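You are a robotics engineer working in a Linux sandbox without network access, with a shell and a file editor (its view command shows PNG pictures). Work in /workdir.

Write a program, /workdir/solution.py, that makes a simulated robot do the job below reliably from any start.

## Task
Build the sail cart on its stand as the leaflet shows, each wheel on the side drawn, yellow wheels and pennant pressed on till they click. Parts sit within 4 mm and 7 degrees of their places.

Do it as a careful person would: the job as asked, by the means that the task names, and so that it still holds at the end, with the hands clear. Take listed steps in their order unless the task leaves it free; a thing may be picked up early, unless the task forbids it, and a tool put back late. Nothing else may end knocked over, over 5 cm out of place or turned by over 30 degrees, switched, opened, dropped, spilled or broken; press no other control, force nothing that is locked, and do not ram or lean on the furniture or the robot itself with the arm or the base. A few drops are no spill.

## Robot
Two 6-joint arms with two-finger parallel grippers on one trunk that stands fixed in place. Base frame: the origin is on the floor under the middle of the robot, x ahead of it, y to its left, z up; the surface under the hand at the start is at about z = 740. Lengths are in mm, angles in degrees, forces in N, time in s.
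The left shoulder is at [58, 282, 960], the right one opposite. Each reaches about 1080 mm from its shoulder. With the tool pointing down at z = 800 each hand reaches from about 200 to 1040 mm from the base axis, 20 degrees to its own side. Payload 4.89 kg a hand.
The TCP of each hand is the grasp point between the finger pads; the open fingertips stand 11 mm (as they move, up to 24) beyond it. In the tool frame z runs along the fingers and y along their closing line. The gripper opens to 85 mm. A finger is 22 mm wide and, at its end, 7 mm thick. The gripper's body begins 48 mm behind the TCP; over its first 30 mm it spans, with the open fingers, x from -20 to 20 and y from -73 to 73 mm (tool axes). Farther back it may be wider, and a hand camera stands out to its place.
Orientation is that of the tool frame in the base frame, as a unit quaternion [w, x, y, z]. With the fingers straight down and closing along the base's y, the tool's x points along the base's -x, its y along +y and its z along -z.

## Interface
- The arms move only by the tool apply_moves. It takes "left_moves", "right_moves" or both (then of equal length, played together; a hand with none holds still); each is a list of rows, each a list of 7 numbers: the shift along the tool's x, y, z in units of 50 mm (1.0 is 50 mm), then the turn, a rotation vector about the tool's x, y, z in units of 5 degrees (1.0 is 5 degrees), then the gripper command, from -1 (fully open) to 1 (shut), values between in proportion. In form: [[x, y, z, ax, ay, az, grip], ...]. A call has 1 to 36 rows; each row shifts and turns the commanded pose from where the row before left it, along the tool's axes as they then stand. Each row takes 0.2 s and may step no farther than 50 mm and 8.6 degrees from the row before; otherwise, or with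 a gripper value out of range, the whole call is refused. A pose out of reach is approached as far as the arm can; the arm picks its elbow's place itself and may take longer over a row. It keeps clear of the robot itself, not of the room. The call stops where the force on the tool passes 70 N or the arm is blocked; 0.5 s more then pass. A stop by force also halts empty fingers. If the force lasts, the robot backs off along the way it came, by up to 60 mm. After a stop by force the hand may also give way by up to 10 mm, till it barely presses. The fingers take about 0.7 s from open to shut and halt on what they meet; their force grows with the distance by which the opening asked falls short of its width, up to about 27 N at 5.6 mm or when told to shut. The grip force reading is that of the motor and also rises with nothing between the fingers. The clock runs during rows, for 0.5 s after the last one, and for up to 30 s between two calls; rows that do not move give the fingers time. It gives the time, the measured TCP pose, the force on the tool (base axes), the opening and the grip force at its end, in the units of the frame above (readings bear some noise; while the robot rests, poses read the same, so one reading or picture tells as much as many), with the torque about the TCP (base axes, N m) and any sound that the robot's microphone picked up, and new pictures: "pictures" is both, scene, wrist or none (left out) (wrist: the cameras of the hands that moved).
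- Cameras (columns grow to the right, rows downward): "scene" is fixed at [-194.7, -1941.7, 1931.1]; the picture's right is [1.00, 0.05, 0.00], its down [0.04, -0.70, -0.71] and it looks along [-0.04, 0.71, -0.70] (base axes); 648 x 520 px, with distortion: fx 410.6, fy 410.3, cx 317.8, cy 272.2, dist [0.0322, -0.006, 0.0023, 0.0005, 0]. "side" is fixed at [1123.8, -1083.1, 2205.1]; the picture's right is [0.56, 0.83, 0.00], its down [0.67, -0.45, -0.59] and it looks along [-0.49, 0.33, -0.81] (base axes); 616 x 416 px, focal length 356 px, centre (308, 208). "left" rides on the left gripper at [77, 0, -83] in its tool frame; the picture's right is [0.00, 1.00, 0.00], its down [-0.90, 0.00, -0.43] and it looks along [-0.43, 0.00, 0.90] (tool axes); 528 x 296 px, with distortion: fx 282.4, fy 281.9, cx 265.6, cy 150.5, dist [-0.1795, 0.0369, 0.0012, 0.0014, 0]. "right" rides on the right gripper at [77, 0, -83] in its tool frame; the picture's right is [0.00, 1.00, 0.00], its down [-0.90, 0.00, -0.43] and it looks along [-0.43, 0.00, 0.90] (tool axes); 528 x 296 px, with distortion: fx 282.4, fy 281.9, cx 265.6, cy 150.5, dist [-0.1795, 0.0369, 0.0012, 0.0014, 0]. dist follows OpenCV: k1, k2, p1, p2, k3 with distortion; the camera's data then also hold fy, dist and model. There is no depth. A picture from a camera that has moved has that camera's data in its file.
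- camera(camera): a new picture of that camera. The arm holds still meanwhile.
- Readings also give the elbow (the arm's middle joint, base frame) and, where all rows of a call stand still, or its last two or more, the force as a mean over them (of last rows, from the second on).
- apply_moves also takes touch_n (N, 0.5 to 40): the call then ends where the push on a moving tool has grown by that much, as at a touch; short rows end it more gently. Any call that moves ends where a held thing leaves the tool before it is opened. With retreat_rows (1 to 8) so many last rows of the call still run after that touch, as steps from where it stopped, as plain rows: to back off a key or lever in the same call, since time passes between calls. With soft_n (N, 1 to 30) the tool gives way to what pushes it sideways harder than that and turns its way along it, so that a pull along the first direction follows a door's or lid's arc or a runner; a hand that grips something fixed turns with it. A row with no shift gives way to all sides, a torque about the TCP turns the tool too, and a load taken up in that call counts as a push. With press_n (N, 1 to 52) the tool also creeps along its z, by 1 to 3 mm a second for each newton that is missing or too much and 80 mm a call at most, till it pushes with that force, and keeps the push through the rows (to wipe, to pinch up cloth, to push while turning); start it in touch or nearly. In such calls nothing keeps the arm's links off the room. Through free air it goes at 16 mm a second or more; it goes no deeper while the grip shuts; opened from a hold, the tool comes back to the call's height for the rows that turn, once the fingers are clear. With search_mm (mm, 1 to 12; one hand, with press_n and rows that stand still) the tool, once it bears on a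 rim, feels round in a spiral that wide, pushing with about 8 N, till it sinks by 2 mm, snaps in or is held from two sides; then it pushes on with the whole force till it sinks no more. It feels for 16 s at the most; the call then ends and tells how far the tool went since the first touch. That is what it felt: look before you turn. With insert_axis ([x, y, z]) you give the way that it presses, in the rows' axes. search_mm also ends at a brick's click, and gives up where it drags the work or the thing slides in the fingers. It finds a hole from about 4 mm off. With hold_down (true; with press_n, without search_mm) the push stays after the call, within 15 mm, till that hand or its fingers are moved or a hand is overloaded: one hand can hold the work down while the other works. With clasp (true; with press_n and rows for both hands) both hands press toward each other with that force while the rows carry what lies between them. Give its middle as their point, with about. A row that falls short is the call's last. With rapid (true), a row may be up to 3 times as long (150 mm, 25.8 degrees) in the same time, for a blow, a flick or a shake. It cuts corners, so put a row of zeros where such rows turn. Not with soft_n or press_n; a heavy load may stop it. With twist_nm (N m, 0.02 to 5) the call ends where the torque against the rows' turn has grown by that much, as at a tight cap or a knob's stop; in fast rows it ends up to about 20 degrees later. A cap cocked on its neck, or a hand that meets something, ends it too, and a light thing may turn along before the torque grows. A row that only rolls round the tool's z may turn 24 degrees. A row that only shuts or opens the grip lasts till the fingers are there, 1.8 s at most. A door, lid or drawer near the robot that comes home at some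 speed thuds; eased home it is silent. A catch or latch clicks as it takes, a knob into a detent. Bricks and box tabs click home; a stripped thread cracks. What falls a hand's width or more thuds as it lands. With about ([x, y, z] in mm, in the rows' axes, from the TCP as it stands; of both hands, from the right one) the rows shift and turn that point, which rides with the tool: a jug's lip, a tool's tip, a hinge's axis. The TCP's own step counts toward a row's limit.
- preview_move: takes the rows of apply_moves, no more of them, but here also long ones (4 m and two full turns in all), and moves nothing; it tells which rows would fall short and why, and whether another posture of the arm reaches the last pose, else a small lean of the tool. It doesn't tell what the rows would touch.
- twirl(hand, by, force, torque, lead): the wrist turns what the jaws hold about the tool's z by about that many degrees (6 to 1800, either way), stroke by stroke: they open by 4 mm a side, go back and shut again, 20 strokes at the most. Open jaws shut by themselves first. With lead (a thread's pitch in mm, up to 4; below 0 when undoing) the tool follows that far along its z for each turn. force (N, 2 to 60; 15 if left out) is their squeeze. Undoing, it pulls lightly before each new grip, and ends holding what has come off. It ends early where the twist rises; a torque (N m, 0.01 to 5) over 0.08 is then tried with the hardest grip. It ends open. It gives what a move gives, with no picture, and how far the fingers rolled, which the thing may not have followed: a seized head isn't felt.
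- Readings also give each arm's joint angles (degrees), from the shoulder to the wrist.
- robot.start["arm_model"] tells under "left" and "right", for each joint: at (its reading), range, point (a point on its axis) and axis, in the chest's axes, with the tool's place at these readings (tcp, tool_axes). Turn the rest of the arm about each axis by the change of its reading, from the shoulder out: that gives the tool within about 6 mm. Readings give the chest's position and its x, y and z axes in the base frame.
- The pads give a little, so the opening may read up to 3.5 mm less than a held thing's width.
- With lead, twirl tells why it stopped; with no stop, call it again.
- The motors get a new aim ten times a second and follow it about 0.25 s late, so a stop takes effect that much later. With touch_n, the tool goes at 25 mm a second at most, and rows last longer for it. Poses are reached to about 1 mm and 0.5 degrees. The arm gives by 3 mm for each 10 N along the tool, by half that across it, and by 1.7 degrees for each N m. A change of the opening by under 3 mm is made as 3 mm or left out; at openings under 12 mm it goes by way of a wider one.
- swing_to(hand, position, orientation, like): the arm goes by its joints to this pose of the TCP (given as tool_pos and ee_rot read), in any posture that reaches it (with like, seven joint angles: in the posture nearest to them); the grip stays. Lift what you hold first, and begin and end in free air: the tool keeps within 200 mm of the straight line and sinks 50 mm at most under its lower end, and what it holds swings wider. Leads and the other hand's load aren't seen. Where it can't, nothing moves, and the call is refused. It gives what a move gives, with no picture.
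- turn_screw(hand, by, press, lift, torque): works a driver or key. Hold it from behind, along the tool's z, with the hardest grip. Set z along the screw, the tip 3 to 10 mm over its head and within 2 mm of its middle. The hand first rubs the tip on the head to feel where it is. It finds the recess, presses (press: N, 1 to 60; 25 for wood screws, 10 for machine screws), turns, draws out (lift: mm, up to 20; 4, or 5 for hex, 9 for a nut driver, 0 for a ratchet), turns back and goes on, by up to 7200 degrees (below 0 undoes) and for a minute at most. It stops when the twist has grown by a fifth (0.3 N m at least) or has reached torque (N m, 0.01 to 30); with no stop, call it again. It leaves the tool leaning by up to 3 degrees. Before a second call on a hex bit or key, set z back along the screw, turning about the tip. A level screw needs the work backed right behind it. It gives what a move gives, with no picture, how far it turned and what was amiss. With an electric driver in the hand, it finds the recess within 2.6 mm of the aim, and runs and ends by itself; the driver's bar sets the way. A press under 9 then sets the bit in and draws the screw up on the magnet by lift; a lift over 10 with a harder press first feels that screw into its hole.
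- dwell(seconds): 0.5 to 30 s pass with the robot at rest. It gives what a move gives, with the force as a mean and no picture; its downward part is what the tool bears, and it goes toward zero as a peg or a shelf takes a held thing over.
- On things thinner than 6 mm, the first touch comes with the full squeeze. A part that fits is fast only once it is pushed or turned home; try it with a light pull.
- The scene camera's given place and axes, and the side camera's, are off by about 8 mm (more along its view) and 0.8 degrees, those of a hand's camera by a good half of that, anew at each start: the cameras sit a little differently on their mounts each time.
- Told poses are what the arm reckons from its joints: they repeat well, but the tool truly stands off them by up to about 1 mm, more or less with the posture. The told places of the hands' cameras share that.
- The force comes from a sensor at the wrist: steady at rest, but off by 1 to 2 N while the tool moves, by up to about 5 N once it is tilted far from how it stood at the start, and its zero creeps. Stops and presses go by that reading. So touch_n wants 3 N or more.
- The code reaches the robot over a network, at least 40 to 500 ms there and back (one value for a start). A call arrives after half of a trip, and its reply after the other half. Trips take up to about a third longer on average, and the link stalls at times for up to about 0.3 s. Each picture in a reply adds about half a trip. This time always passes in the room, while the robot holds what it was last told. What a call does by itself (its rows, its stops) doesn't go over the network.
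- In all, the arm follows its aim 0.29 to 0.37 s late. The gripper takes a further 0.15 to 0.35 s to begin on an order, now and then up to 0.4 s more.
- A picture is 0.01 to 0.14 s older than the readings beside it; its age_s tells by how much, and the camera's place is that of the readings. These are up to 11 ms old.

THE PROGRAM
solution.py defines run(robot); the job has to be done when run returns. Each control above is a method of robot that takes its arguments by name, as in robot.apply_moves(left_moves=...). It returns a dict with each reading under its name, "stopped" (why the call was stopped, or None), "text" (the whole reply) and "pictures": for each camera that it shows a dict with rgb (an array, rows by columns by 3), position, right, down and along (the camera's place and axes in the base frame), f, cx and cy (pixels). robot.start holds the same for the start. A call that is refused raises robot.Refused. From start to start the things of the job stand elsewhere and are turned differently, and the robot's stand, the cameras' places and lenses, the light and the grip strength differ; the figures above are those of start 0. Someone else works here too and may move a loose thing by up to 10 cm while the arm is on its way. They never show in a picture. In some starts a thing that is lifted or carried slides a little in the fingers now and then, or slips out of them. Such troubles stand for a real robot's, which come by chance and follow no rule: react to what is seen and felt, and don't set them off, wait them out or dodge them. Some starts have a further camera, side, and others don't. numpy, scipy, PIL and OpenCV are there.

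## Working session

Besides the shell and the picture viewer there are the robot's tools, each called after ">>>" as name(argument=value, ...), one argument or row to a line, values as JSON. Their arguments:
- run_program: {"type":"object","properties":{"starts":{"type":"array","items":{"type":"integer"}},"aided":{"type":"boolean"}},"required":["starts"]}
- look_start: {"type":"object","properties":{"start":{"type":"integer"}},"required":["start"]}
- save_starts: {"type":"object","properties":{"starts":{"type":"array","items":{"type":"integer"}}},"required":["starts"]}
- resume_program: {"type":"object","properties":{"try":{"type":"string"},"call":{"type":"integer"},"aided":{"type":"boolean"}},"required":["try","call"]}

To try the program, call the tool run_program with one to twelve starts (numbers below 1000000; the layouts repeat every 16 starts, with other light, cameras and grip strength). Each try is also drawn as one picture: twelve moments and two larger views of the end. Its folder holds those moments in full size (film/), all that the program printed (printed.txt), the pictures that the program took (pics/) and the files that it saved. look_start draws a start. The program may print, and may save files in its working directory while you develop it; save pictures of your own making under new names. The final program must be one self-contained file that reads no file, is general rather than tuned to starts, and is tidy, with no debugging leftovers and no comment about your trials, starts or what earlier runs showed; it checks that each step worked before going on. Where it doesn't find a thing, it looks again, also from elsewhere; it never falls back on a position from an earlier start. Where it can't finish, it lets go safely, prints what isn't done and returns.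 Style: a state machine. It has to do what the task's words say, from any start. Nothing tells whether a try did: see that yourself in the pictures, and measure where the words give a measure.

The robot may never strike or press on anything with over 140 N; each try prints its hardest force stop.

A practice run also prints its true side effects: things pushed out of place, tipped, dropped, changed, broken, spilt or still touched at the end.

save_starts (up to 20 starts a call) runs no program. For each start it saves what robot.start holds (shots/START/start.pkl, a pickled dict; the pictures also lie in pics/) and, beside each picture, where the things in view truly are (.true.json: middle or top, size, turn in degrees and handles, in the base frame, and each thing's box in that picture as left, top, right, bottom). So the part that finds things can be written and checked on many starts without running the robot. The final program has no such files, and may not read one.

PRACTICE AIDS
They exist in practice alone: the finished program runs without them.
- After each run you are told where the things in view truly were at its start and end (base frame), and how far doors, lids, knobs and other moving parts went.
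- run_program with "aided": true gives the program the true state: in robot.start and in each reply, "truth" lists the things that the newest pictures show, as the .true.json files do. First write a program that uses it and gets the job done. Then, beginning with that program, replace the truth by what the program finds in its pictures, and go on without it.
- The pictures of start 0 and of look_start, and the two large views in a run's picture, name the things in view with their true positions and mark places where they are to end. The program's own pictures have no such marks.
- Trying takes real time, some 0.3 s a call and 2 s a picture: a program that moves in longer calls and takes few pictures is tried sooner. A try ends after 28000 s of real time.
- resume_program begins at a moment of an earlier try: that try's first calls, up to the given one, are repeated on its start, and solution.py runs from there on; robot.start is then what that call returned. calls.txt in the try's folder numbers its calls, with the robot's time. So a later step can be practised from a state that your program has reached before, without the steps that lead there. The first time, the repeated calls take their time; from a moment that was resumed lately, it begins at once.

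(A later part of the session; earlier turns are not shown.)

```bash
cd /workdir && cat src/7_rig.py src/8_job.py
```

```text
# ---------------------------------------------------------------- moving and looking

class Rig(Planner):
    """The robot in its world: plays paths, works the fingers, takes pictures and keeps track of the parts."""

    def __init__(self, robot):
        super().__init__(robot.start)
        self.robot = robot

    def call(self, paths, **options):
        """One call of apply_moves that takes the hands through these poses; gives the reply."""
        moves = {}
        for hand, poses in paths.items():
            steps = untwist(inv(np.array([hand.aim, *poses[:-1]])) @ np.array(poses)) / (50, 50, 50, 5, 5, 5)
            moves[hand.name + '_moves'] = [[*step, hand.order] for step in steps.tolist()]
        reply = self.robot.apply_moves(**moves, **options)
        for hand in self.hands:
            hand.read(reply)
            if hand in paths:
                hand.aim = hand.pose if reply['stopped'] or 'press_n' in options else paths[hand][-1]
        if 'left the tool' in (reply['stopped'] or ''):
            for hand in paths:
                if self.held(hand) and (len(paths) == 1 or hand.name + ' hand' in reply['stopped']):
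                    self.held(hand).lose()
            raise Trouble('a part left the fingers')
        return reply

    def play(self, hand, poses):
        """Moves the hand through poses in free air; half of what it ends off by is made up for in the next move."""
        poses = [*poses, poses[-1]] if len(poses) else []
        for i in range(0, len(poses), 36):
            stopped = self.call({hand: poses[i:i + 36]})['stopped']
            if stopped:
                raise Trouble(stopped)
        hand.aim = hand.pose if norm((hand.pose - hand.aim)[:3, 3]) > 3 else line(hand.aim, hand.pose, 2)[0]

    def slide(self, hand, goal, stride=15.):
        """Moves the hand straight to the goal."""
        self.play(hand, leg(hand, hand.aim, goal, stride))

    def travel(self, hand, goal):
        path = self.route(hand, goal)
        if path is None:
            raise Trouble(f'no free way for the {hand.name} hand')
        self.play(hand, path)

    def go_home(self, hand):
        if norm(hand.aim[:3, 3] - hand.home[:3, 3]) > 5:
            self.travel(hand, hand.home)

    def fingers(self, hand, opening):
        order = float(np.clip(1 - 2 * opening / 85, -1, 1))
        if order != hand.order:
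            hand.order = order
            self.call({hand: [hand.aim]})

    def snap(self, hand, data=None):
        data = data or self.robot.camera(camera=hand.name)['pictures'][hand.name]
        return Picture(data, hand.camera, [(h.shape, h.pose) for h in self.hands])

    def look(self, hand, points, subjects, wish, distances=(160, 200, 260)):
        """A picture of the points from the best place that the hand can get to; None if there is none."""
        path = self.way_to_view(hand, points, subjects, wish, distances)
        if path is not None:
            self.play(hand, path)
            return self.snap(hand)

    def find_cart(self, pictures):
        """The chassis' pose from pictures of cameras not yet calibrated; None if it isn't in them."""
        best, found = 0.6, None
        for picture in pictures:
            for pixel, area, _ in sorted(blobs(picture, 'wood', 0), key=lambda blob: -blob[1])[:3]:
                place = picture.on_level(pixel, DECK_Z - 10)
                if area * (norm(place - picture.eye) / picture.f) ** 2 > 2500:
                    windows = [Window(picture, CART, place, 60, [])]
                    for T in candidates(CART, windows, place, attitudes(CART, [Z]), BOARD_Z, 3):
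                        merit, T = refine(CART, [picture], windows, T, (15, 15, 3, 1, 1, 10), [])
                        if merit > best:
                            best, found = merit, pose((*T[:2, 3], DECK_Z), turn(Z, rotvec(T[:3, :3])[2]))
        return found

    def calibrate(self, hand):
        """Views the chassis from all sides, and fits its pose, the camera's mount and its colour cast."""
        def variety(views):
            alike = [np.einsum('nij,ij->n', views[:, :3, :3], picture.view[:3, :3]) for picture in pictures]
            return np.max(alike, 0) + np.abs(views[:, 2, 2] + 0.7) if pictures else 6 * views[:, 2, 2]

        self.go_home(self.other(hand))
        pictures, T = [], self.cart.stand
        while len(pictures) < 5:
            picture = self.look(hand, apply(T, CHASSIS.cloud[::90]), [self.cart], variety, (190, 230))
            T = T if pictures or picture is None else self.find_cart([picture])
            if picture is None or T is None:
                raise Trouble('the chassis cannot be viewed')
            pictures.append(picture)
            cart = Unknown(pose((*T[:2, 3], DECK_Z), T[:3, :3]), (8, 8, 0.6, 0.15, 0.15, 2))
            share = fit(pictures, [(CHASSIS_ON_STAND, cart)], (), (14, 10, 6, 4, 2.5, 1.5, 1.5), True)[0]
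            T = cart.value
        if share < 0.6:
            raise Trouble('the camera could not be calibrated')
        board = apply(T, np.mgrid[-200:200:12, -130:130:12, -48:-47].reshape(3, -1).T)
        colours = [p.rgb[tuple(p.project(board[p.shows(board, self.things(), 8)]).astype(int).T[::-1])] for p in pictures]
        hand.camera.gain = hand.camera.gain * BOARD_RGB / np.median(np.vstack(colours), 0)
        return T

    def agree_on_cart(self, poses):
        """Sets the cart midway between where the two arms reckon it, and notes how far off each is."""
        middle = line(*poses, 2)[0]
        self.cart = Cart(pose((*middle[:2, 3], DECK_Z), turn(Z, rotvec(middle[:3, :3])[2])))
        for hand, T in zip(self.hands, poses):
            shift = self.cart.pose[:3, 3] - T[:3, 3]
            hand.camera.offset, hand.pose, hand.aim = hand.camera.offset + shift, moved(hand.pose, shift), moved(hand.aim, shift)

    def nearer_hand(self, place):
        return min(self.hands, key=lambda hand: norm(place - shoulder(hand.name)))

    def overview(self, place, slant=-Z, distances=(290,)):
        """A wide picture of the board round a place, by the nearer hand that is free."""
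        hand = self.nearer_hand(place)
        hand = self.other(hand) if self.held(hand) else hand
        self.go_home(self.other(hand))
        self.fingers(hand, 85)
        points = place + np.mgrid[-200:201:100, -60:61:60, 0:1].reshape(3, -1).T @ self.cart.stand[:3, :3].T
        return self.look(hand, points, [self.cart, *self.parts], lambda views: angle(views[:, :3, 2], slant) / 15, distances)

    def best_pictures(self, kind, place, pictures, bodies):
        """Up to three of the pictures that show a place well and from different sides."""
        points = place + box(*[(-1, 1)] * 3) * min(kind.shape.radius / 2, 20) * (1, 1, 0.3)
        shares = {picture: picture.shows(points, bodies).mean() for picture in pictures}
        chosen, pictures = [], [picture for picture in pictures if shares[picture] > 0.4]
        while pictures and len(chosen) < 3:
            wish = novelty(place, chosen)
            chosen.append(min(pictures, key=lambda picture: wish(picture.view[None])[0] - 3 * shares[picture]))
            pictures.remove(chosen[-1])
        return chosen

    def sightings(self, kind, pictures):
        """Places on the table where the pictures show a kind's colour that nothing known explains, the likeliest first."""
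        usual = sum(solid.volume for solid in kind.shape.solids if solid.colour == kind.colour) ** (2 / 3) * 1.5
        usual, places, things = {SAIL: 3000, BEAD: 130}.get(kind, usual), [], self.things()
        for picture in pictures:
            explained = picture.cover(things, lambda solid, _: solid.colour in (kind.colour, 'wood', 'timber', 'brown', None))
            for pixel, area, length in blobs(picture, kind.colour, cv2.dilate(explained, np.ones((5, 5)))):
                place = picture.on_level(pixel, BOARD_Z + 8)
                scale, slant = norm(place - picture.eye) / picture.f, picture.ray(pixel) @ picture.view[:3, 2]
                size = area * scale ** 2 * slant ** 3 / usual
                near = gaps(place, [(TABLE, self.cart.stand)], 30) < 22 and gaps(place + 25 * Z, [(LEAFLET, self.cart.stand)]) > 0
                if near and 0.15 < size < 4 and length * scale * slant ** 2 < 2.2 * kind.shape.radius:
                    places.append((place, 1 / (1 + np.log(size) ** 2)))
        groups = []
        while places:
            close = [[(q, w) for q, w in places if norm(p - q) < 5 + kind.shape.radius / 2] for p, _ in places]
            members, weights = zip(*max(close, key=lambda group: sum(w for _, w in group)))
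            middle = np.average(members, 0, weights)
            chances = sum(picture.shows(middle[None], things)[0] for picture in pictures)
            groups.append((sum(weights) / (chances + 1), middle))
            places = [(p, w) for p, w in places if not any(p is q for q in members)]
        return [middle for _, middle in sorted(groups, key=lambda group: -group[0])]

    def identify(self, pictures):
        """Finds the missing parts in the pictures, as far as they show."""
        for kind, home in (SAIL, SAIL_HOME), (MAST, MAST_HOME):
            part, T = next(part for part in self.parts if part.kind is kind), self.cart.stand @ home
            chosen = self.best_pictures(kind, apply(T, kind.centre), pictures, self.things()) if part.place is None else []
            if chosen:
                windows = [Window(picture, kind, apply(T, kind.centre), 10, self.things()) for picture in chosen]
                merit, T = refine(kind, chosen, windows, T, (3, 3, 1, 2, 2, 6), self.things())
                if merit > 0.6:
                    part.put(T)
        for kind in SAIL, AXLE, WHEEL, SEAT, NOSE, MAST, PENNANT, BEAD:
            missing = [part for part in self.parts if part.kind is kind and part.place is None]
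            for place in self.sightings(kind, pictures)[:8] if missing else ():
                chosen = self.best_pictures(kind, place, pictures, self.things())
                if missing and chosen:
                    merit, T = recognise(kind, chosen, place, self.things(), self.floors(place))
                    if merit > 0.6 and clearance(kind.shape, T[None], self.things())[0] > -3:
                        missing.pop().put(T)

    def view_part(self, hand, part, pictures, axis=None):
        """A close picture of a part from a side that the pictures leave in doubt, in a list; empty if there is none."""
        distances = np.array([160, 200, 260]) + max(part.kind.shape.radius - 45, 0) * 2
        picture = self.look(hand, part.points, [part], novelty(part.centre, pictures, axis), distances)
        return [picture] if picture else []

    def spread_of(self, part):
        """How far a part may be from where it is thought to be, and the axes in which that is told."""
        if part.carrier in self.hands:
            return (4, 0.5, 4, 3, 10, 3), part.carrier.pose[:3, :3]
        if part.carrier is self.cart:
            return (2, 2, 3, 2, 2, 3), part.pose[:3, :3]
        resting = angle(part.kind.rests, part.pose[2, :3]).min() < 3 or part.kind.is_round and abs(part.pose[2, 2]) < 0.05
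        return ((4, 4, 0.6, 0.5, 0.5, 8) if resting else (4, 4, 3, 5, 5, 8)), np.eye(3)

    def sight(self, part, pictures):
        """Corrects a part's pose from the pictures, unless they don't show it there; tells whether they do."""
        spread, axes = self.spread_of(part)
        merit, T = relocate(part.kind, pictures, part.pose, spread, self.things(part), axes)
        if merit > 0.55:
            part.put(alike(part.kind, T, part.pose), part.carrier)
        return merit > 0.55

    def measure(self, pictures, parts):
        """Corrects the poses of the chassis and of these parts, held or fitted, together; tells whether the first one shows."""
        cart = Unknown(self.cart.pose, (4, 1, 0.6, 1.5, 1.5, 1.5))
        if fit(pictures, [(CHASSIS, cart)], self.things(self.cart), (12, 8, 5, 3, 2, 1.5))[0] > 0.4:
            self.cart.pose = cart.value
        if not self.sight(parts[0], pictures):
            return False
        unknowns = [Unknown(self.cart.pose, (1, 1, 0.6, 0.5, 0.5, 0.5))]
        for part in parts:
            spread, axes = self.spread_of(part)
            unknowns.append(Unknown(part.pose, spread, pose(part.centre, axes)))
        shapes = [CHASSIS] + [part.kind.shape for part in parts]
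        fit(pictures, list(zip(shapes, unknowns)), self.things(self.cart, *parts), (7, 5, 3, 2, 1.5, 1.5))
        self.cart.pose = unknowns[0].value
        for part, unknown in zip(parts, unknowns[1:]):
            part.put(unknown.value, part.carrier)
        return True

    def feel(self, hand, goal, force, stride):
        """Moves the hand straight to the goal till it meets this force; tells whether it did."""
        count = int(np.clip(norm(goal[:3, 3] - hand.aim[:3, 3]) / stride, 1, 34))
        return bool(self.call({hand: [*line(hand.aim, goal, count), goal]}, touch_n=force)['stopped'])

    def settle(self, hand, goal, way):
        """Brings the hand onto the goal to a fraction of a millimetre across the way, by short steps along it."""
        for gap in 3.6, 2.4, 1.2, 0, 1.2, 0, 1.2, 0:
            self.slide(hand, moved(goal, -gap * way))
            if not gap and norm(np.cross(way, (goal - hand.pose)[:3, 3])) < 0.25:
                break


# ---------------------------------------------------------------- the state machine

def lane(part):
    """The space, in the cart's frame, that has to be free of loose things for a part to be fitted."""
    x, y, z = part.goal[:3, 3]
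    spans = {AXLE: [(44, -168, -25)], BEAD: [(26, 25, 90), (20, -95, -25)], WHEEL: [(44, 25, 92), (20, -95, -25)]}
    return [Shape([Solid(box((x - w, x + w), (near, far), (-48, 60)))]) for w, near, far in spans.get(part.kind, [])]


class Job(Rig):
    """Each state is a method that does its step, checks it, and gives the next state."""

    def __init__(self, robot):
        super().__init__(robot)
        self.part = self.choice = None
        self.pictures, self.park_it, self.troubles = [], False, 0

    def run(self):
        state = self.survey
        while state:
            try:
                state = state()
            except (Trouble, self.robot.Refused) as trouble:
                print(f'{state.__name__}: {trouble}')
                self.troubles += 1
                state = self.recover if self.troubles < 3 else None

    def to_do(self):
        return [part for part in self.parts if part.carrier is not self.cart]

    def lanes(self, parts):
        return [(shape, self.cart.pose) for part in parts for shape in lane(part)]

    def survey(self):
        """Finds the chassis, calibrates both hand cameras on it, and looks the board over for the parts."""
        self.cart = Cart(self.find_cart([self.snap(hand, self.robot.start['pictures'][hand.name]) for hand in self.hands]))
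        self.agree_on_cart([self.calibrate(hand) for hand in self.hands])
        spots = (110, -90), (110, 90), (340, 90), (340, -90), (-150, -90), (-150, 90), (-390, 90), (-390, -90)
        self.identify([picture for x, y in spots for picture in [self.overview(apply(self.cart.stand, (x, y, -48)))] if picture])
        self.surveyed = True
        return self.choose

    def choose(self):
        """Takes up the next part of the leaflet, or first a loose one that lies in its way."""
        if not self.to_do():
            return self.finish
        self.part, self.park_it = self.to_do()[0], False
        blockers = [other for other in self.loose() if gaps(apply(other.pose, other.kind.shape.cloud), self.lanes([self.part])).min() < 2]
        blockers = [other for other in blockers if other is not self.part]
        twins = [other for other in blockers if other.kind is self.part.kind]
        if twins and (self.part.place is None or gaps(self.part.points, self.lanes([self.part])).min() > 2):
            self.part.place, twins[0].place = twins[0].place, self.part.place
            blockers.remove(twins[0])
        if blockers:
            self.part, self.park_it = blockers[0], True
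        return self.search if self.part.place is None else self.inspect

    def search(self):
        """Looks for a part that isn't where it was."""
        part = self.part
        if part.last_seen is not None:
            place = part.last_seen * (1, 1, 0) + BOARD_Z * Z
            self.identify([picture for shift in (-50, 50) for picture in [self.overview(place + shift * X)] if picture])
        if part.place is None:
            spots = (110, -90), (110, 90), (340, 90), (340, -90), (-150, -90), (-150, 90), (-390, 90), (-390, -90)
            self.identify([picture for x, y in spots for picture in [self.overview(apply(self.cart.stand, (x, y, -48)))] if picture])
        if part.place is None:
            raise Trouble(f'the {part.kind.name} cannot be found')
        return self.choose

    def inspect(self):
        """Looks at the part from close by, and plans how to take it."""
        part, hand = self.part, self.nearer_hand(self.part.centre)
        self.go_home(self.other(hand))
        self.fingers(hand, 85)
        self.pictures = self.view_part(hand, part, [])
        self.pictures += self.view_part(hand, part, self.pictures)
        if not self.pictures or not self.sight(part, self.pictures):
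            part.lose()
            return self.search
        self.choice = cheapest(self.picks(part)) if self.park_it else self.plan_pick(part)
        if not self.choice:
            raise Trouble(f'no way to take the {part.kind.name}')
        return self.pick

    def pick(self):
        """Goes to the part, takes a last look, grips it and lifts it."""
        part, (_, hand, grasp, tool) = self.part, self.choice
        self.go_home(self.other(hand))
        self.fingers(hand, spread(grasp.width))
        self.travel(hand, backed(tool, STANDOFF))
        grip, picture = inv(part.pose) @ tool, self.snap(hand)
        if not self.sight(part, [picture, *self.pictures]) or norm((part.pose @ grip - tool)[:3, 3]) > 4:
            return self.inspect
        tool = part.pose @ grip
        self.slide(hand, backed(tool, 12))
        if self.feel(hand, tool, 8, 3) and norm((hand.pose - tool)[:3, 3]) > 2:
            self.slide(hand, backed(tool, STANDOFF))
            raise Trouble(f'the fingers met something on the way to the {part.kind.name}')
        self.fingers(hand, 0)
        if not -4 < hand.opening - grasp.width < 3:
            self.fingers(hand, spread(grasp.width))
            self.slide(hand, backed(tool, STANDOFF))
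            raise Trouble(f'the {part.kind.name} is not between the fingers')
        part.put(part.pose, hand)
        part.grasp = grasp
        self.slide(hand, moved(hand.aim, Z * (38 if part.kind in (MAST, SAIL) else 20)), 8)
        return self.set_down if self.park_it else self.carry

    def set_down(self):
        """Sets the held part down on free board."""
        part, hand = self.part, self.part.carrier
        tool = self.parking(part, self.lanes(self.to_do()))
        if tool is None:
            raise Trouble(f'no place to set the {part.kind.name} down')
        self.travel(hand, moved(tool, 15 * Z))
        self.feel(hand, moved(tool, -1.5 * Z), 4, 2)
        self.let_go(hand, None)
        return self.choose

    def let_go(self, hand, carrier):
        """Opens the fingers, leaves the part to the cart or the room, and draws the hand back."""
        part = self.held(hand)
        part.put(part.pose, carrier)
        self.fingers(hand, spread(part.grasp.width, 4))
        self.slide(hand, backed(hand.aim, STANDOFF), 8)

    def carry(self):
        """Brings the held part to its place, or to where the other hand can take it over."""
        part, hand = self.part, self.part.carrier
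        self.go_home(self.other(hand))
        found = self.plan_carry(part)
        if not found:
            return self.set_down
        choice, plan = found
        if plan:
            self.travel(hand, plan.place @ inv(part.place))
            return self.hand_over
        self.travel(hand, moved(choice.tool, -inward(part, self.target(part)) * (abs(part.kind.travel) + HOVER)))
        return self.align

    def hand_over(self):
        """Measures the part in the hand, and has the other hand take it."""
        part, giver, taker = self.part, self.part.carrier, self.other(self.part.carrier)
        self.fingers(taker, 85)
        pictures = [self.snap(giver)]
        pictures += self.view_part(taker, part, pictures)
        if not self.sight(part, pictures):
            raise Trouble(f'the {part.kind.name} is not seen in the hand')
        plan = (self.plan_carry(part) or (None, None))[1]
        if not plan or not np.allclose(plan.place, part.pose):
            return self.carry
        grasp = plan.taker.grasp
        self.fingers(taker, spread(grasp.width, 5))
        self.travel(taker, backed(part.pose @ plan.tool, STANDOFF))
        if not self.sight(part, [self.snap(taker), self.snap(giver), *pictures[1:]]):
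            raise Trouble(f'the {part.kind.name} is not seen in the hand')
        shifts = np.mgrid[-1.5:1.6:0.5, 0:1, -1.5:1.6:0.5].reshape(3, -1).T
        tools = part.pose @ plan.tool @ pose(shifts)
        room = gap_between(part.grasp.width, grasp.width, inv(giver.pose) @ tools, 0)
        best = (np.minimum(room, 2) - 0.3 * norm(shifts)).argmax()
        if room[best] < 0.5:
            return self.carry
        self.slide(taker, backed(tools[best], 14))
        if self.feel(taker, tools[best], 5, 2.5):
            self.slide(taker, backed(tools[best], STANDOFF))
            raise Trouble('the hands met in the hand-over')
        self.fingers(taker, 0)
        if not -4 < taker.opening - grasp.width < 3:
            self.fingers(taker, spread(grasp.width, 5))
            self.slide(taker, backed(tools[best], STANDOFF))
            raise Trouble(f'the other hand did not get hold of the {part.kind.name}')
        self.let_go(giver, taker)
        part.grasp = grasp
        return self.carry

    def seat_tool(self, short):
        """The tool pose that puts the held part so far short of its target."""
        part, target = self.part, self.target(self.part)
        return moved(alike(part.kind, target, part.pose) @ inv(part.place), -inward(part, target) * short)

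    def align(self):
        """Lines the part up with its place, by both hands' cameras."""
        part, hand, helper = self.part, self.part.carrier, self.other(self.part.carrier)
        kind, parts = part.kind, [part] + [part.base] * bool(part.base)
        self.fingers(helper, 85)
        for _ in range(4):
            target = self.target(part)
            way = inward(part, target)
            joint = apply(target, kind.mouth) - way * abs(kind.travel)
            points = joint + np.vstack([ring(9, -1, 8), ring(7, -HOVER, 8), ring(2, 0, 4)]) @ turn_onto(Z, way).T
            pictures = [self.snap(hand)]
            for _ in range(2):
                picture = self.look(helper, points, [], novelty(joint, pictures, way))
                pictures += [picture] * bool(picture)
            if not self.measure(pictures, parts):
                raise Trouble(f'the {kind.name} is not seen in the hand')
            tool = self.seat_tool(abs(kind.travel) + HOVER)
            change = untwist(inv(hand.pose) @ tool)
            if norm(change[:3]) < 3 and norm(change[3:]) < 3:
                return self.insert
            self.go_home(helper) if self.room_now(hand, tool[None])[0] < 2 else None
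            self.slide(hand, tool, 5)
        raise Trouble(f'the {kind.name} does not come into line')

    def back_up(self, hand, axle):
        """Sets shut fingertips behind an axle's red wheel."""
        other, way = self.other(hand), axle.pose[:3, 2]
        choice = self.press([hand], axle.pose[:3, 3], way, 0, axle, (other.pose, other.shape))
        if not choice:
            raise Trouble('no room to back the axle')
        self.fingers(hand, 0)
        self.travel(hand, moved(choice.tool, -14 * way))
        self.slide(hand, moved(choice.tool, -0.3 * way), 4)

    def insert(self):
        """Puts the part in, feeling for what stops it."""
        part, hand, helper = self.part, self.part.carrier, self.other(self.part.carrier)
        kind, length, way = part.kind, abs(part.kind.travel), inward(part, self.target(part))
        if kind in (BEAD, WHEEL):
            self.back_up(helper, part.base)
        else:
            self.go_home(helper)
        self.settle(hand, self.seat_tool(length + 1.5), way)
        return self.enter

    def short(self):
        log('short', (self.seat_tool(0) - self.part.carrier.pose)[:3, 3], 'of', self.part.kind.travel)
        return (self.seat_tool(0) - self.part.carrier.pose)[:3, 3] @ inward(self.part, self.target(self.part))

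    def enter(self):
        part, hand, helper = self.part, self.part.carrier, self.other(self.part.carrier)
        kind, length, way = part.kind, abs(part.kind.travel), inward(part, self.target(part))
        self.feel(hand, moved(hand.aim, way * 7), 3.5, 1.1)
        if self.short() > length - 2.5:
            self.call({hand: [hand.aim] * 3}, press_n=6, search_mm=2.5, insert_axis=(way @ hand.aim[:3, :3]).tolist())
        if self.short() > length - 2.5:
            raise SystemExit
        if self.short() > 0.5:
            self.feel(hand, moved(hand.aim, way * (self.short() + 0.3)), 6, 4 if length > 30 else 1.2)
        if kind in (WHEEL, PENNANT):
            return self.click
        if self.short() > 2:
            raise SystemExit
        return self.release

    def click(self):
        part, hand, helper = self.part, self.part.carrier, self.other(self.part.carrier)
        kind, way = part.kind, inward(part, self.target(part))
        self.short()
        for _ in range(12):
            paths = {hand: [moved(hand.aim, way * 1.1)] * 2}
            if kind is WHEEL:
                paths[helper] = [moved(helper.aim, -way * 1.1)] * 2
            reply = self.call(paths)
            log(self.short(), hand.force @ way, {k: v for k, v in reply.items() if not k.startswith(('left', 'right', 'chest', 'text'))})
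            if 'click' in reply['text'] or abs(hand.force @ way) > 32:
                break
        self.slide(hand, hand.pose)
        return self.release

    def release(self):
        part, hand, helper = self.part, self.part.carrier, self.other(self.part.carrier)
        kind, way = part.kind, inward(part, self.target(part))
        if kind in (BEAD, WHEEL):
            self.slide(helper, moved(helper.aim, way * 14))
        self.let_go(hand, self.cart)
        part.put(alike(kind, part.pose, self.target(part)), self.cart)
        self.choice = self.choice._replace(hand=hand)
        return self.check

    def check(self):
        """Looks whether the part sits where it should."""
        part = self.part
        hand = self.choice.hand
        pictures = [self.snap(hand)]
        self.go_home(self.other(hand))
        pictures += self.view_part(hand, part, pictures)
        seen = self.measure(pictures, [part] + [part.base] * bool(part.base))
        log('check', seen, untwist(inv(self.cart.pose @ part.goal) @ alike(part.kind, part.pose, self.cart.pose @ part.goal)),
            'cart', untwist(inv(self.cart.stand) @ self.cart.pose))
        return self.choose

    def recover(self):
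        for hand in self.hands:
            if self.held(hand):
                self.part = self.held(hand)
                return self.carry
        return self.choose

    def finish(self):
        for hand in self.hands:
            self.go_home(hand)


def run(robot):
    Job(robot).run()
```

```bash
cd /workdir && cat src/hooks.py build.sh lg.sh rs.py pv.py x_order.py; ls; ls runs; du -sh runs; df -h . | tail -1
```

```text
# ---------------------------------------------------------------- development hooks
import pickle, time, traceback
np.set_printoptions(precision=2, suppress=True, linewidth=220)
LOG = open('log.txt', 'w')
T0 = time.time()
STATE = {'n': 0, 'calls': 0, 't': 0}


def log(*a):
    __import__('builtins').print(f"[{STATE['calls']} t{STATE['t']:.0f} w{time.time() - T0:.0f}]", *a, file=LOG, flush=True)


def show(T):
    return 'None' if T is None else f'{T[:3, 3].round(1)} z{T[:3, 2].round(2)} x{T[:3, 0].round(2)}'


def dump_world(self):
    return dict(cart=None if self.cart is None else (self.cart.pose, self.cart.stand), surveyed=self.surveyed,
                parts=[(p.place, None if p.carrier is None else getattr(p.carrier, 'name', 'cart'), p.last_seen, p.goal) for p in self.parts],
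                hands=[(h.pose, h.aim, h.opening, h.order, h.camera.mount.change.copy(), h.camera.gain, h.camera.offset) for h in self.hands])


_snap, _call = Rig.snap, Rig.call


def snap(self, hand, data=None):
    if data is None:
        data = self.robot.camera(camera=hand.name)['pictures'][hand.name]
        STATE['calls'] += 1
    p = _snap(self, hand, data)
    p.n = STATE['n']
    data = dict(data)
    data['rgb'] = cv2.imencode('.png', data['rgb'])[1]
    pickle.dump(dict(data=data, hand=hand.name, world=dump_world(self), call=STATE['calls']), open(f'p{p.n:03d}.pkl', 'wb'))
    log('pic', p.n, hand.name)
    STATE['n'] += 1
    return p


def call(self, paths, **options):
    goal = {h: p[-1] for h, p in paths.items()}
    apply_moves, box = self.robot.apply_moves, {}
    STATE['calls'] += 1
    try:
        box['r'] = _call(self, paths, **options)
        return box['r']
    finally:
        r = box.get('r', {})
        STATE['t'] = r.get('t', STATE['t'])
        for h in paths:
            log('  mv', h.name[0], len(paths[h]), options or '', h.pose[:3, 3], 'err', h.pose[:3, 3] - goal[h][:3, 3],
                round(float(norm(rotvec(h.pose[:3, :3].T @ goal[h][:3, :3]))), 1), 'F', h.force, 'op', h.opening)
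        extra = [l for l in r.get('text', '').split('\n') if l and not l.startswith(('left_', 'right_', 'chest', 't:')) and 'joints allow' not in l]
        if extra:
            log('  TEXT', ' | '.join(extra))


Rig.snap, Rig.call = snap, call


def traced(owner, name, brief=lambda r: ''):
    f = owner[name] if isinstance(owner, dict) else getattr(owner, name)

    def g(*a, **k):
        t = time.time()
        r = f(*a, **k)
        log(name, *[getattr(getattr(x, 'kind', x), 'name', '') for x in a if hasattr(getattr(x, 'kind', x), 'name')], brief(r), f'({time.time() - t:.1f}s)')
        return r
    if isinstance(owner, dict):
        owner[name] = g
    else:
        setattr(owner, name, g)


traced(globals(), 'recognise', lambda r: f'{r[0]:.2f} {show(r[1])}')
traced(World, 'way_to_view', lambda r: None if r is None else len(r))
traced(globals(), 'relocate', lambda r: f'{r[0]:.2f} {show(r[1])}')


def desc(c):
    if c is None:
        return None
    return f'{c.hand.name[0]} {c.grasp.family} w{c.grasp.width} z{c.grasp.tool[:3, 2].round(1)} c{c.cost:.1f}' + ('' if c.tool is None else f' lean{lean(c.tool):.0f}')


traced(Planner, 'plan_pick', desc)
traced(Planner, 'press', desc)
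traced(Planner, 'plan_carry', lambda r: r and (desc(r[0]), r[1] and desc(r[1].taker)))
_sight = Rig.sight


def sight(self, part, pictures):
    before = part.pose
    r = _sight(self, part, pictures)
    frame = part.carrier.pose if part.carrier in self.hands else np.eye(4)
    log('   moved', frame[:3, :3].T @ (apply(part.pose, part.kind.centre) - apply(before, part.kind.centre)), frame[:3, :3].T @ rotvec(part.pose[:3, :3] @ before[:3, :3].T),
        [p.n for p in pictures])
    return r


Rig.sight = sight
RESUME = None
STATES = [n for n, f in vars(Job).items() if callable(f) and f.__code__.co_argcount == 1 and n not in ('run', 'to_do', 'short')]


def staged(name):
    f = getattr(Job, name)

    def g(self):
        log('STATE', name, self.part and f'{self.part.kind.name}#{self.parts.index(self.part)}')
        robot, self.robot = self.robot, None
        keep = {}
        for k, v in vars(self).items():
            keep[k] = v
        import io
        buf = io.BytesIO()
        P = pickle.Pickler(buf)
        P.persistent_id = lambda o: ('kind', o.name) if isinstance(o, Kind) else ('shape', next((w for w in range(86) if gripper(w) is o), 0)) if isinstance(o, Shape) else \
            ('cls', o.__name__) if isinstance(o, type) and globals().get(o.__name__) is o and o.__module__ == Job.__module__ else None
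        pics = keep.get('pictures')
        keep['pictures'] = []
        P.dump((name, keep))
        self.robot = robot
        open(f's{STATE["calls"]:04d}_{name}.pkl', 'wb').write(buf.getvalue())
        try:
            return f(self)
        except Trouble as t:
            log('TROUBLE', t)
            raise
    g.__name__ = name
    setattr(Job, name, g)


for _n in STATES:
    staged(_n)


def unpack(blob):
    import io
    U = pickle.Unpickler(io.BytesIO(blob))
    kinds = {k.name: k for k in globals().values() if isinstance(k, Kind)}
    U.persistent_load = lambda i: kinds[i[1]] if i[0] == 'kind' else gripper(i[1]) if i[0] == 'shape' else globals()[i[1]]
    return U.load()


def run(robot):
    try:
        if RESUME:
            job = Job.__new__(Job)
            name, keep = unpack(RESUME[1])
            vars(job).update(keep)
            job.robot = robot
            STATE['calls'] = RESUME[0]
            job.survey = getattr(job, name)
            if 'experiment' in globals():
                return experiment(job)
        else:
            job = Job(robot)
        job.run()
    except (Exception, SystemExit):
        log(traceback.format_exc())
#!/bin/sh
# sh build.sh [dev [extra.py]] : concatenates the sources into solution.py and lib.py (for offline tests)
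cd /workdir
cat src/[1-9]_*.py > lib.py
if [ "$1" = dev ]; then cat lib.py src/hooks.py $2 > solution.py; elif [ "$1" = final ]; then cp lib.py solution.py; fi
#!/bin/sh
# sh lg.sh RUN [from-call [to-call]] : brief log ; V=1 shows the moves too
f=runs/$1/log.txt
f=$f; awk -v a=${2:-0} -v b=${3:-99999} '{n=substr($1,2)+0; if ($0 !~ /^\[/ || (n>=a && n<=b)) print}' $f | if [ -z "$V" ]; then grep -v "  mv\|\] pic \|way_to_view [a-z]* [0-9]\|recognise"; else grep -v "way_to_view [a-z]* [0-9]"; fi | sed 's/ t[0-9]* w[0-9]*\]/]/; s/; the commanded pose now.*//' | tr -s ' ' | cut -c1-${W:-200}
# python3 rs.py runs/NNN_startS/sCALL_state.pkl [extra.py] : builds a dev solution.py that resumes from that state
import sys,os,re
os.system('sh build.sh dev '+' '.join(sys.argv[2:]))
n=int(re.search(r's(\d+)_\w+\.pkl',sys.argv[1])[1])
open('solution.py','a').write(f'\nRESUME = ({n}, {open(sys.argv[1],"rb").read()!r})\n'); print('resume at call',n)
# python3 pv.py RUN part-index pic... : zoomed pictures with the models as the program last had them (world of the NEXT picture if +)
from dv import *
import sys
d='runs/'+sys.argv[1]; k=int(sys.argv[2]); half=int(sys.argv[3]); ims=[]
for a in sys.argv[4:]:
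    n,_,st=a.partition(':')
    w=pickle.load(open(f'{d}/p{int(st or n):03d}.pkl','rb'))['world']; rig=restore(w)
    p=loadpic(f'{d}/p{int(n):03d}.pkl',rig); part=rig.parts[k]
    c=part.centre if part.place is not None else part.last_seen
    items=[b for b in rig.things()]
    ims+= [label(draw(p,[],c,half,300),f'{n} {p.hand}'),draw(p,items+p.hands,c,half,300)]
tile(ims,4)
_to_do = Job.to_do
Job.to_do = lambda self: [p for p in _to_do(self) if self.cart.stand[1, 3] > 70 or self.parts.index(p) >= 6]
bak
build.sh
crop.py
dev
dv.py
fake.py
lg.sh
lib.py
m1.py
m2.py
m3.py
m4.py
mk.sh
mont.py
pics
pv.py
rs.py
runs
shots
solution.py
src
start0
t1.py
t10.py
t2.py
t3.py
t4.py
t5.py
t6.py
t7.py
t8.py
t9.py
tr.py
v
x_fine.py
x_order.py
x_survey.py
002_start0
003_start0
004_start0
005_start0
006_start0
006_start2
007_start0
007_start14
007_start2
008_start1
008_start10
008_start12
008_start13
008_start15
008_start3
008_start5
008_start7
008_start9
009_start1
009_start10
010_start1
011_start1
011_start10
011_start12
011_start13
425M	runs
/dev/vda        252G  1.9G   80G   3% /
```

```bash
cd /workdir && for r in 011_start10 011_start12 011_start13; do grep STATE runs/$r/log.txt | awk '{printf "%s%s %s | ", $1,$3,$5}' | cut -c1-1500; echo; done; cat dv.py fake.py; tail -3 runs/011_start12/calls.txt
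```

```text
[0w0] survey | [41w125] choose | [41w125] inspect | [45w140] pick | [52w152] carry | [53w163] hand_over | [65w186] carry | [67w198] align | [73w213] insert | [82w227] enter | [84w235] release | [86w239] check | [89w242] choose | [89w242] inspect | [94w253] pick | [101w263] carry | [102w271] hand_over | [115w296] carry | [117w305] align | [123w322] insert | [132w335] enter | [134w345] release | [136w349] check | [139w354] choose | [139w354] inspect | [144w366] pick | [151w375] carry | [152w383] hand_over | [156w393] recover | [156w393] carry | [158w403] hand_over | [161w413] recover | [161w413] carry | [163w424] hand_over | 

[0w0] survey | [39w132] choose | [39w132] inspect | [44w156] pick | [52w170] carry | [53w173] align | [58w187] insert | [63w199] enter | [65w203] release | [67w206] check | [70w212] choose | [70w212] inspect | [75w221] pick | [82w232] carry | [83w236] align | [89w254] insert | [98w269] enter | [100w276] release | [102w279] check | [105w287] choose | [105w287] inspect | [110w297] pick | [117w308] carry | [118w315] align | [123w332] insert | [132w348] enter | [134w353] release | [136w356] check | [139w362] choose | [139w362] inspect | [144w371] pick | [151w386] carry | [152w392] align | [157w415] insert | [166w436] enter | [168w454] release | [170w458] check | [173w464] choose | [173w464] inspect | [178w475] pick | [185w485] carry | [186w490] hand_over | [198w521] carry | [200w531] align | [218w567] insert | [223w579] enter | [225w586] click | [238w622] release | [240w625] check | [243w629] choose | [243w629] finish | 

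[0w0] survey | [40w124] choose | [40w124] inspect | [45w142] pick | [53w160] carry | [54w166] align | [71w214] insert | [78w226] enter | [80w230] release | [82w234] check | [85w239] choose | [85w239] inspect | [90w251] pick | [97w263] carry | [98w267] align | [104w281] insert | [109w291] enter | [111w296] release | [113w298] check | [116w303] choose | [116w303] inspect | [121w312] pick | [128w323] carry | [129w330] align | [134w346] insert | [139w354] enter | [141w361] release | [143w364] check | [146w369] choose | [146w369] inspect | [151w378] pick | [158w390] carry | [159w396] align | [164w416] insert | [171w432] enter | [173w446] release | [175w450] check | [178w455] choose | [178w455] inspect | [183w463] pick | [191w476] carry | [193w488] hand_over | [205w520] carry | [207w530] align | [225w573] insert | [230w585] enter | 

# offline helpers
from lib import *
import pickle,json,glob,time
np.set_printoptions(precision=2,suppress=True,linewidth=200)
def truth(s):
    th={}
    for f in glob.glob(f'shots/{s}/pics/*.true.json'):
        for t in json.load(open(f))['things']: th[(t['name'],tuple(t['centre']))]=t
    return list(th.values())
def rd(r,h):
    q=r[h+'_ee_rot']; return pose(r[h+'_tool_pos'],Rotation.from_quat([*q[1:],q[0]]).as_matrix())
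def draw(p,items,centre=None,half=60,size=400,gamma=0.8,flip=True):
    if centre is None: o=np.zeros(2); sc=size/CANVAS[0]; wh=(size,int(CANVAS[1]*sc))
    else: o=p.project(np.array(centre,float))-half; sc=size/(2*half); wh=(size,size)
    im=cv2.warpAffine(p.rgb,np.c_[np.eye(2),-o]*sc,wh,flags=cv2.INTER_CUBIC)
    im=np.ascontiguousarray((np.clip(im/255,0,1)**gamma*255).astype('uint8'))
    for sh,T in items:
        P=sh.visible(apply(inv(T),p.eye),max(2.,5/sc)/282)[0]; W=apply(T,P)
        if not len(W): continue
        W=W[p.shows(W,[i for i in items if i[1] is not T],-0.3)]
        for u in (p.project(W)-o)*sc:
            if abs(u).max()<5000: cv2.circle(im,(int(u[0]*16),int(u[1]*16)),14,(255,0,255),-1,cv2.LINE_AA,4)
    return np.ascontiguousarray(im[::-1,::-1]) if flip else im
def label(im,t):
    cv2.putText(im,t,(3,14),0,0.45,(0,0,0),3); cv2.putText(im,t,(3,14),0,0.45,(255,255,0),1); return im
def tile(ims,cols,out='v/a.png'):
    h=max(i.shape[0] for i in ims);w=max(i.shape[1] for i in ims)
    M=np.zeros((h*((len(ims)+cols-1)//cols),w*cols,3),'uint8')
    for k,i in enumerate(ims): M[k//cols*h:k//cols*h+i.shape[0],k%cols*w:k%cols*w+i.shape[1]]=i
    cv2.imwrite(out,M[:,:,::-1])
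class Still:
    def __init__(s,st): s.start=st
def restore(w,rig=None):
    if rig is None:
        rig=Rig(Still(pickle.load(open('shots/0/start.pkl','rb'))))
    if w['cart'] is not None: rig.cart=Cart(w['cart'][1]); rig.cart.pose=w['cart'][0]
    rig.surveyed=w['surveyed']
    for h,(T,aim,op,order,ch,gain,off) in zip(rig.hands,w['hands']):
        h.pose,h.aim,h.opening,h.order=T,aim,op,order; h.camera.mount.change=ch.copy(); h.camera.gain=gain; h.camera.offset=off
    for p,(place,car,last,goal) in zip(rig.parts,w['parts']):
        p.place,p.last_seen,p.goal=place,last,goal; p.carrier={None:None,'left':rig.left,'right':rig.right,'cart':rig.cart}[car]
    return rig
def loadpic(f,rig):
    d=pickle.load(open(f,'rb')); data=dict(d['data']); data['rgb']=cv2.imdecode(data['rgb'],1)
    h=rig.left if d['hand']=='left' else rig.right
    p=Picture(data,h.camera,[(gripper(round(np.clip(x[2],0,85))),x[0]) for x in d['world']['hands']]); p.world=d['world']; p.hand=d['hand']; p.name=f[-7:-4]; p.call=d['call']
    return p
def show(T):
    return 'None' if T is None else f'{T[:3, 3].round(1)} z{T[:3, 2].round(2)} x{T[:3, 0].round(2)}'
SURVEYS={int(d.split('start')[1]):d for d in sorted(glob.glob('runs/00[78]_start*'))}
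EXTRA={1:[('axle bead',(497,335,757)),('axle bead',(460,316,757))],14:[('mast pennant',(846,-249,756))]}
def truths(s): return [(t['name'],tuple(t['centre'])) for t in truth(s)]+EXTRA.get(s,[])
def survey(s):
    rig=restore(pickle.load(open(f'{SURVEYS[s]}/world.pkl','rb')))
    for p in rig.parts: p.place=None
    return rig,[loadpic(f,rig) for f in sorted(glob.glob(f'{SURVEYS[s]}/p*.pkl'))[12:]]
def world(s):
    rig=restore(pickle.load(open(f'{SURVEYS[s]}/world.pkl','rb')))
    for p,T in zip(rig.parts,pickle.load(open(f'v/w{s}.pkl','rb'))):
        p.place=T
        if T is None and p.kind is SAIL: p.place=rig.cart.stand@SAIL_HOME
    rig.surveyed=True
    for h in rig.hands: h.pose=h.aim=h.home
    return rig
def desc(c): return None if c is None else f'{c.hand.name[0]} {c.grasp.family} w{c.grasp.width} z{c.grasp.tool[:3,2].round(1)} c{c.cost:.1f}'+('' if c.tool is None else f' lean{lean(c.tool):.0f}')
# a kinematic stand-in for the robot, for planner tests
from dv import *
class Fake:
    def __init__(s,st):
        s.start=st; s.T={h:rd(st,h) for h in SIDE}; s.op={h:85. for h in SIDE}; s.rows=0
    def apply_moves(s,**k):
        for h in SIDE:
            for r in k.get(h+'_moves',[]):
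                r=np.array(r); assert norm(r[:3])<=1 and norm(r[3:6])*5<=8.6,r
                s.T[h]=s.T[h]@twist(r[:6]*(50,50,50,5,5,5)); s.op[h]=(1-r[6])*42.5; s.rows+=1
        out={'stopped':None,'text':''}
        for h in SIDE:
            q=Rotation.from_matrix(s.T[h][:3,:3]).as_quat()
            out.update({h+'_tool_pos':s.T[h][:3,3].tolist(),h+'_ee_rot':[q[3],*q[:3]],h+'_opening':s.op[h],h+'_wrist_force':[0,0,0]})
        return out
    def camera(s,camera):
        d=dict(s.start['pictures'][camera]); V=s.T[camera]@CAMERA
        d.update(position=V[:3,3],right=V[:3,0],down=V[:3,1],along=V[:3,2]); return {'pictures':{camera:d}}
242 645.6 s apply_moves
243 646.1 s camera
244 650.8 s apply_moves
```

```bash
cd /workdir && V=1 sh lg.sh 011_start10 139 170 | grep -v "  mv\| mv " | head -60
```

```text
[139] pic 43 right
[139] relocate axle 0.83 [722.3 204.3 780.3] z[ 1. -0.01 0.02] x[-0.01 -1. -0.02] (0.1s)
[139] moved [-0.16 0.57 0.39] [-0. -0.61 -0.14] [42, 43]
[139] check True [ 0.06 0.64 -0.44 1.06 0.17 -0. ] cart [ 0.73 0.41 -0.19 0.26 0.14 -0.25]
[139] STATE choose axle#1
[139] STATE inspect bead#2
[142] pic 44 left
[144] pic 45 left
[144] relocate bead 0.79 [766.5 399.1 750.4] z[-0. -0.02 1. ] x[ 1. -0.03 0. ] (0.2s)
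[144] moved [-0.53 -0. -0.24] [ 0.15 -0.21 -0. ] [44, 45]
[144] plan_pick bead l (2, 2.5, 0) w14 z[ 0. 0. -1.] c0.6 lean1 (2.5s)
[144] STATE pick bead#2
[147] pic 46 left
[147] relocate bead 0.82 [766.6 399.2 750.4] z[-0.01 -0.02 1. ] x[ 1. -0.03 0.01] (0.1s)
[147] moved [ 0. 0.02 -0.08] [ 0.07 -0.32 -0.01] [46, 44, 45]
[151] STATE carry bead#2
[151] plan_carry bead ('l (2, 2.5, 0) w14 z[ 0. -0. -1.] c0.0 lean1', 'r (2, 7, 8.5) w14 z[1. 0. 0.] c0.5 lean15') (1.7s)
[152] STATE hand_over bead#2
[154] pic 47 left
[156] pic 48 right
[156] relocate bead 0.44 [827.4 -8. 793.7] z[-0.11 0.68 0.73] x[ 0.81 -0.36 0.46] (0.2s)
[156] moved [0. 0. 0.] [0. 0. 0.] [47, 48]
[156] TROUBLE the bead is not seen in the hand
[156] STATE recover bead#2
[156] STATE carry bead#2
[157] plan_carry bead ('l (2, 2.5, 0) w14 z[ 0. -0. -1.] c0.0 lean47', 'r (2, 7, 8.5) w14 z[1. 0. 0.] c0.5 lean15') (1.8s)
[158] STATE hand_over bead#2
[159] pic 49 left
[161] pic 50 right
[161] relocate bead 0.40 [826.7 -8.6 793.9] z[0.02 0.71 0.7 ] x[ 0.81 -0.43 0.41] (0.3s)
[161] moved [0. 0. 0.] [0. 0. 0.] [49, 50]
[161] TROUBLE the bead is not seen in the hand
[161] STATE recover bead#2
[161] STATE carry bead#2
[162] plan_carry bead ('l (2, 2.5, 0) w14 z[ 0. -0. -1.] c0.0 lean47', 'r (2, 7, 8.5) w14 z[1. 0. 0.] c0.5 lean15') (1.7s)
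[163] STATE hand_over bead#2
[164] pic 51 left
[166] pic 52 right
[166] relocate bead 0.44 [826.8 -8.2 793.9] z[-0.05 0.7 0.71] x[ 0.82 -0.38 0.43] (0.2s)
[166] moved [0. 0. 0.] [0. 0. 0.] [51, 52]
[166] TROUBLE the bead is not seen in the hand
```

```bash
cd /workdir && sh build.sh && python3 pv.py 011_start10 2 40 44 46 47 48 50 52
```

```text
(no output)
```

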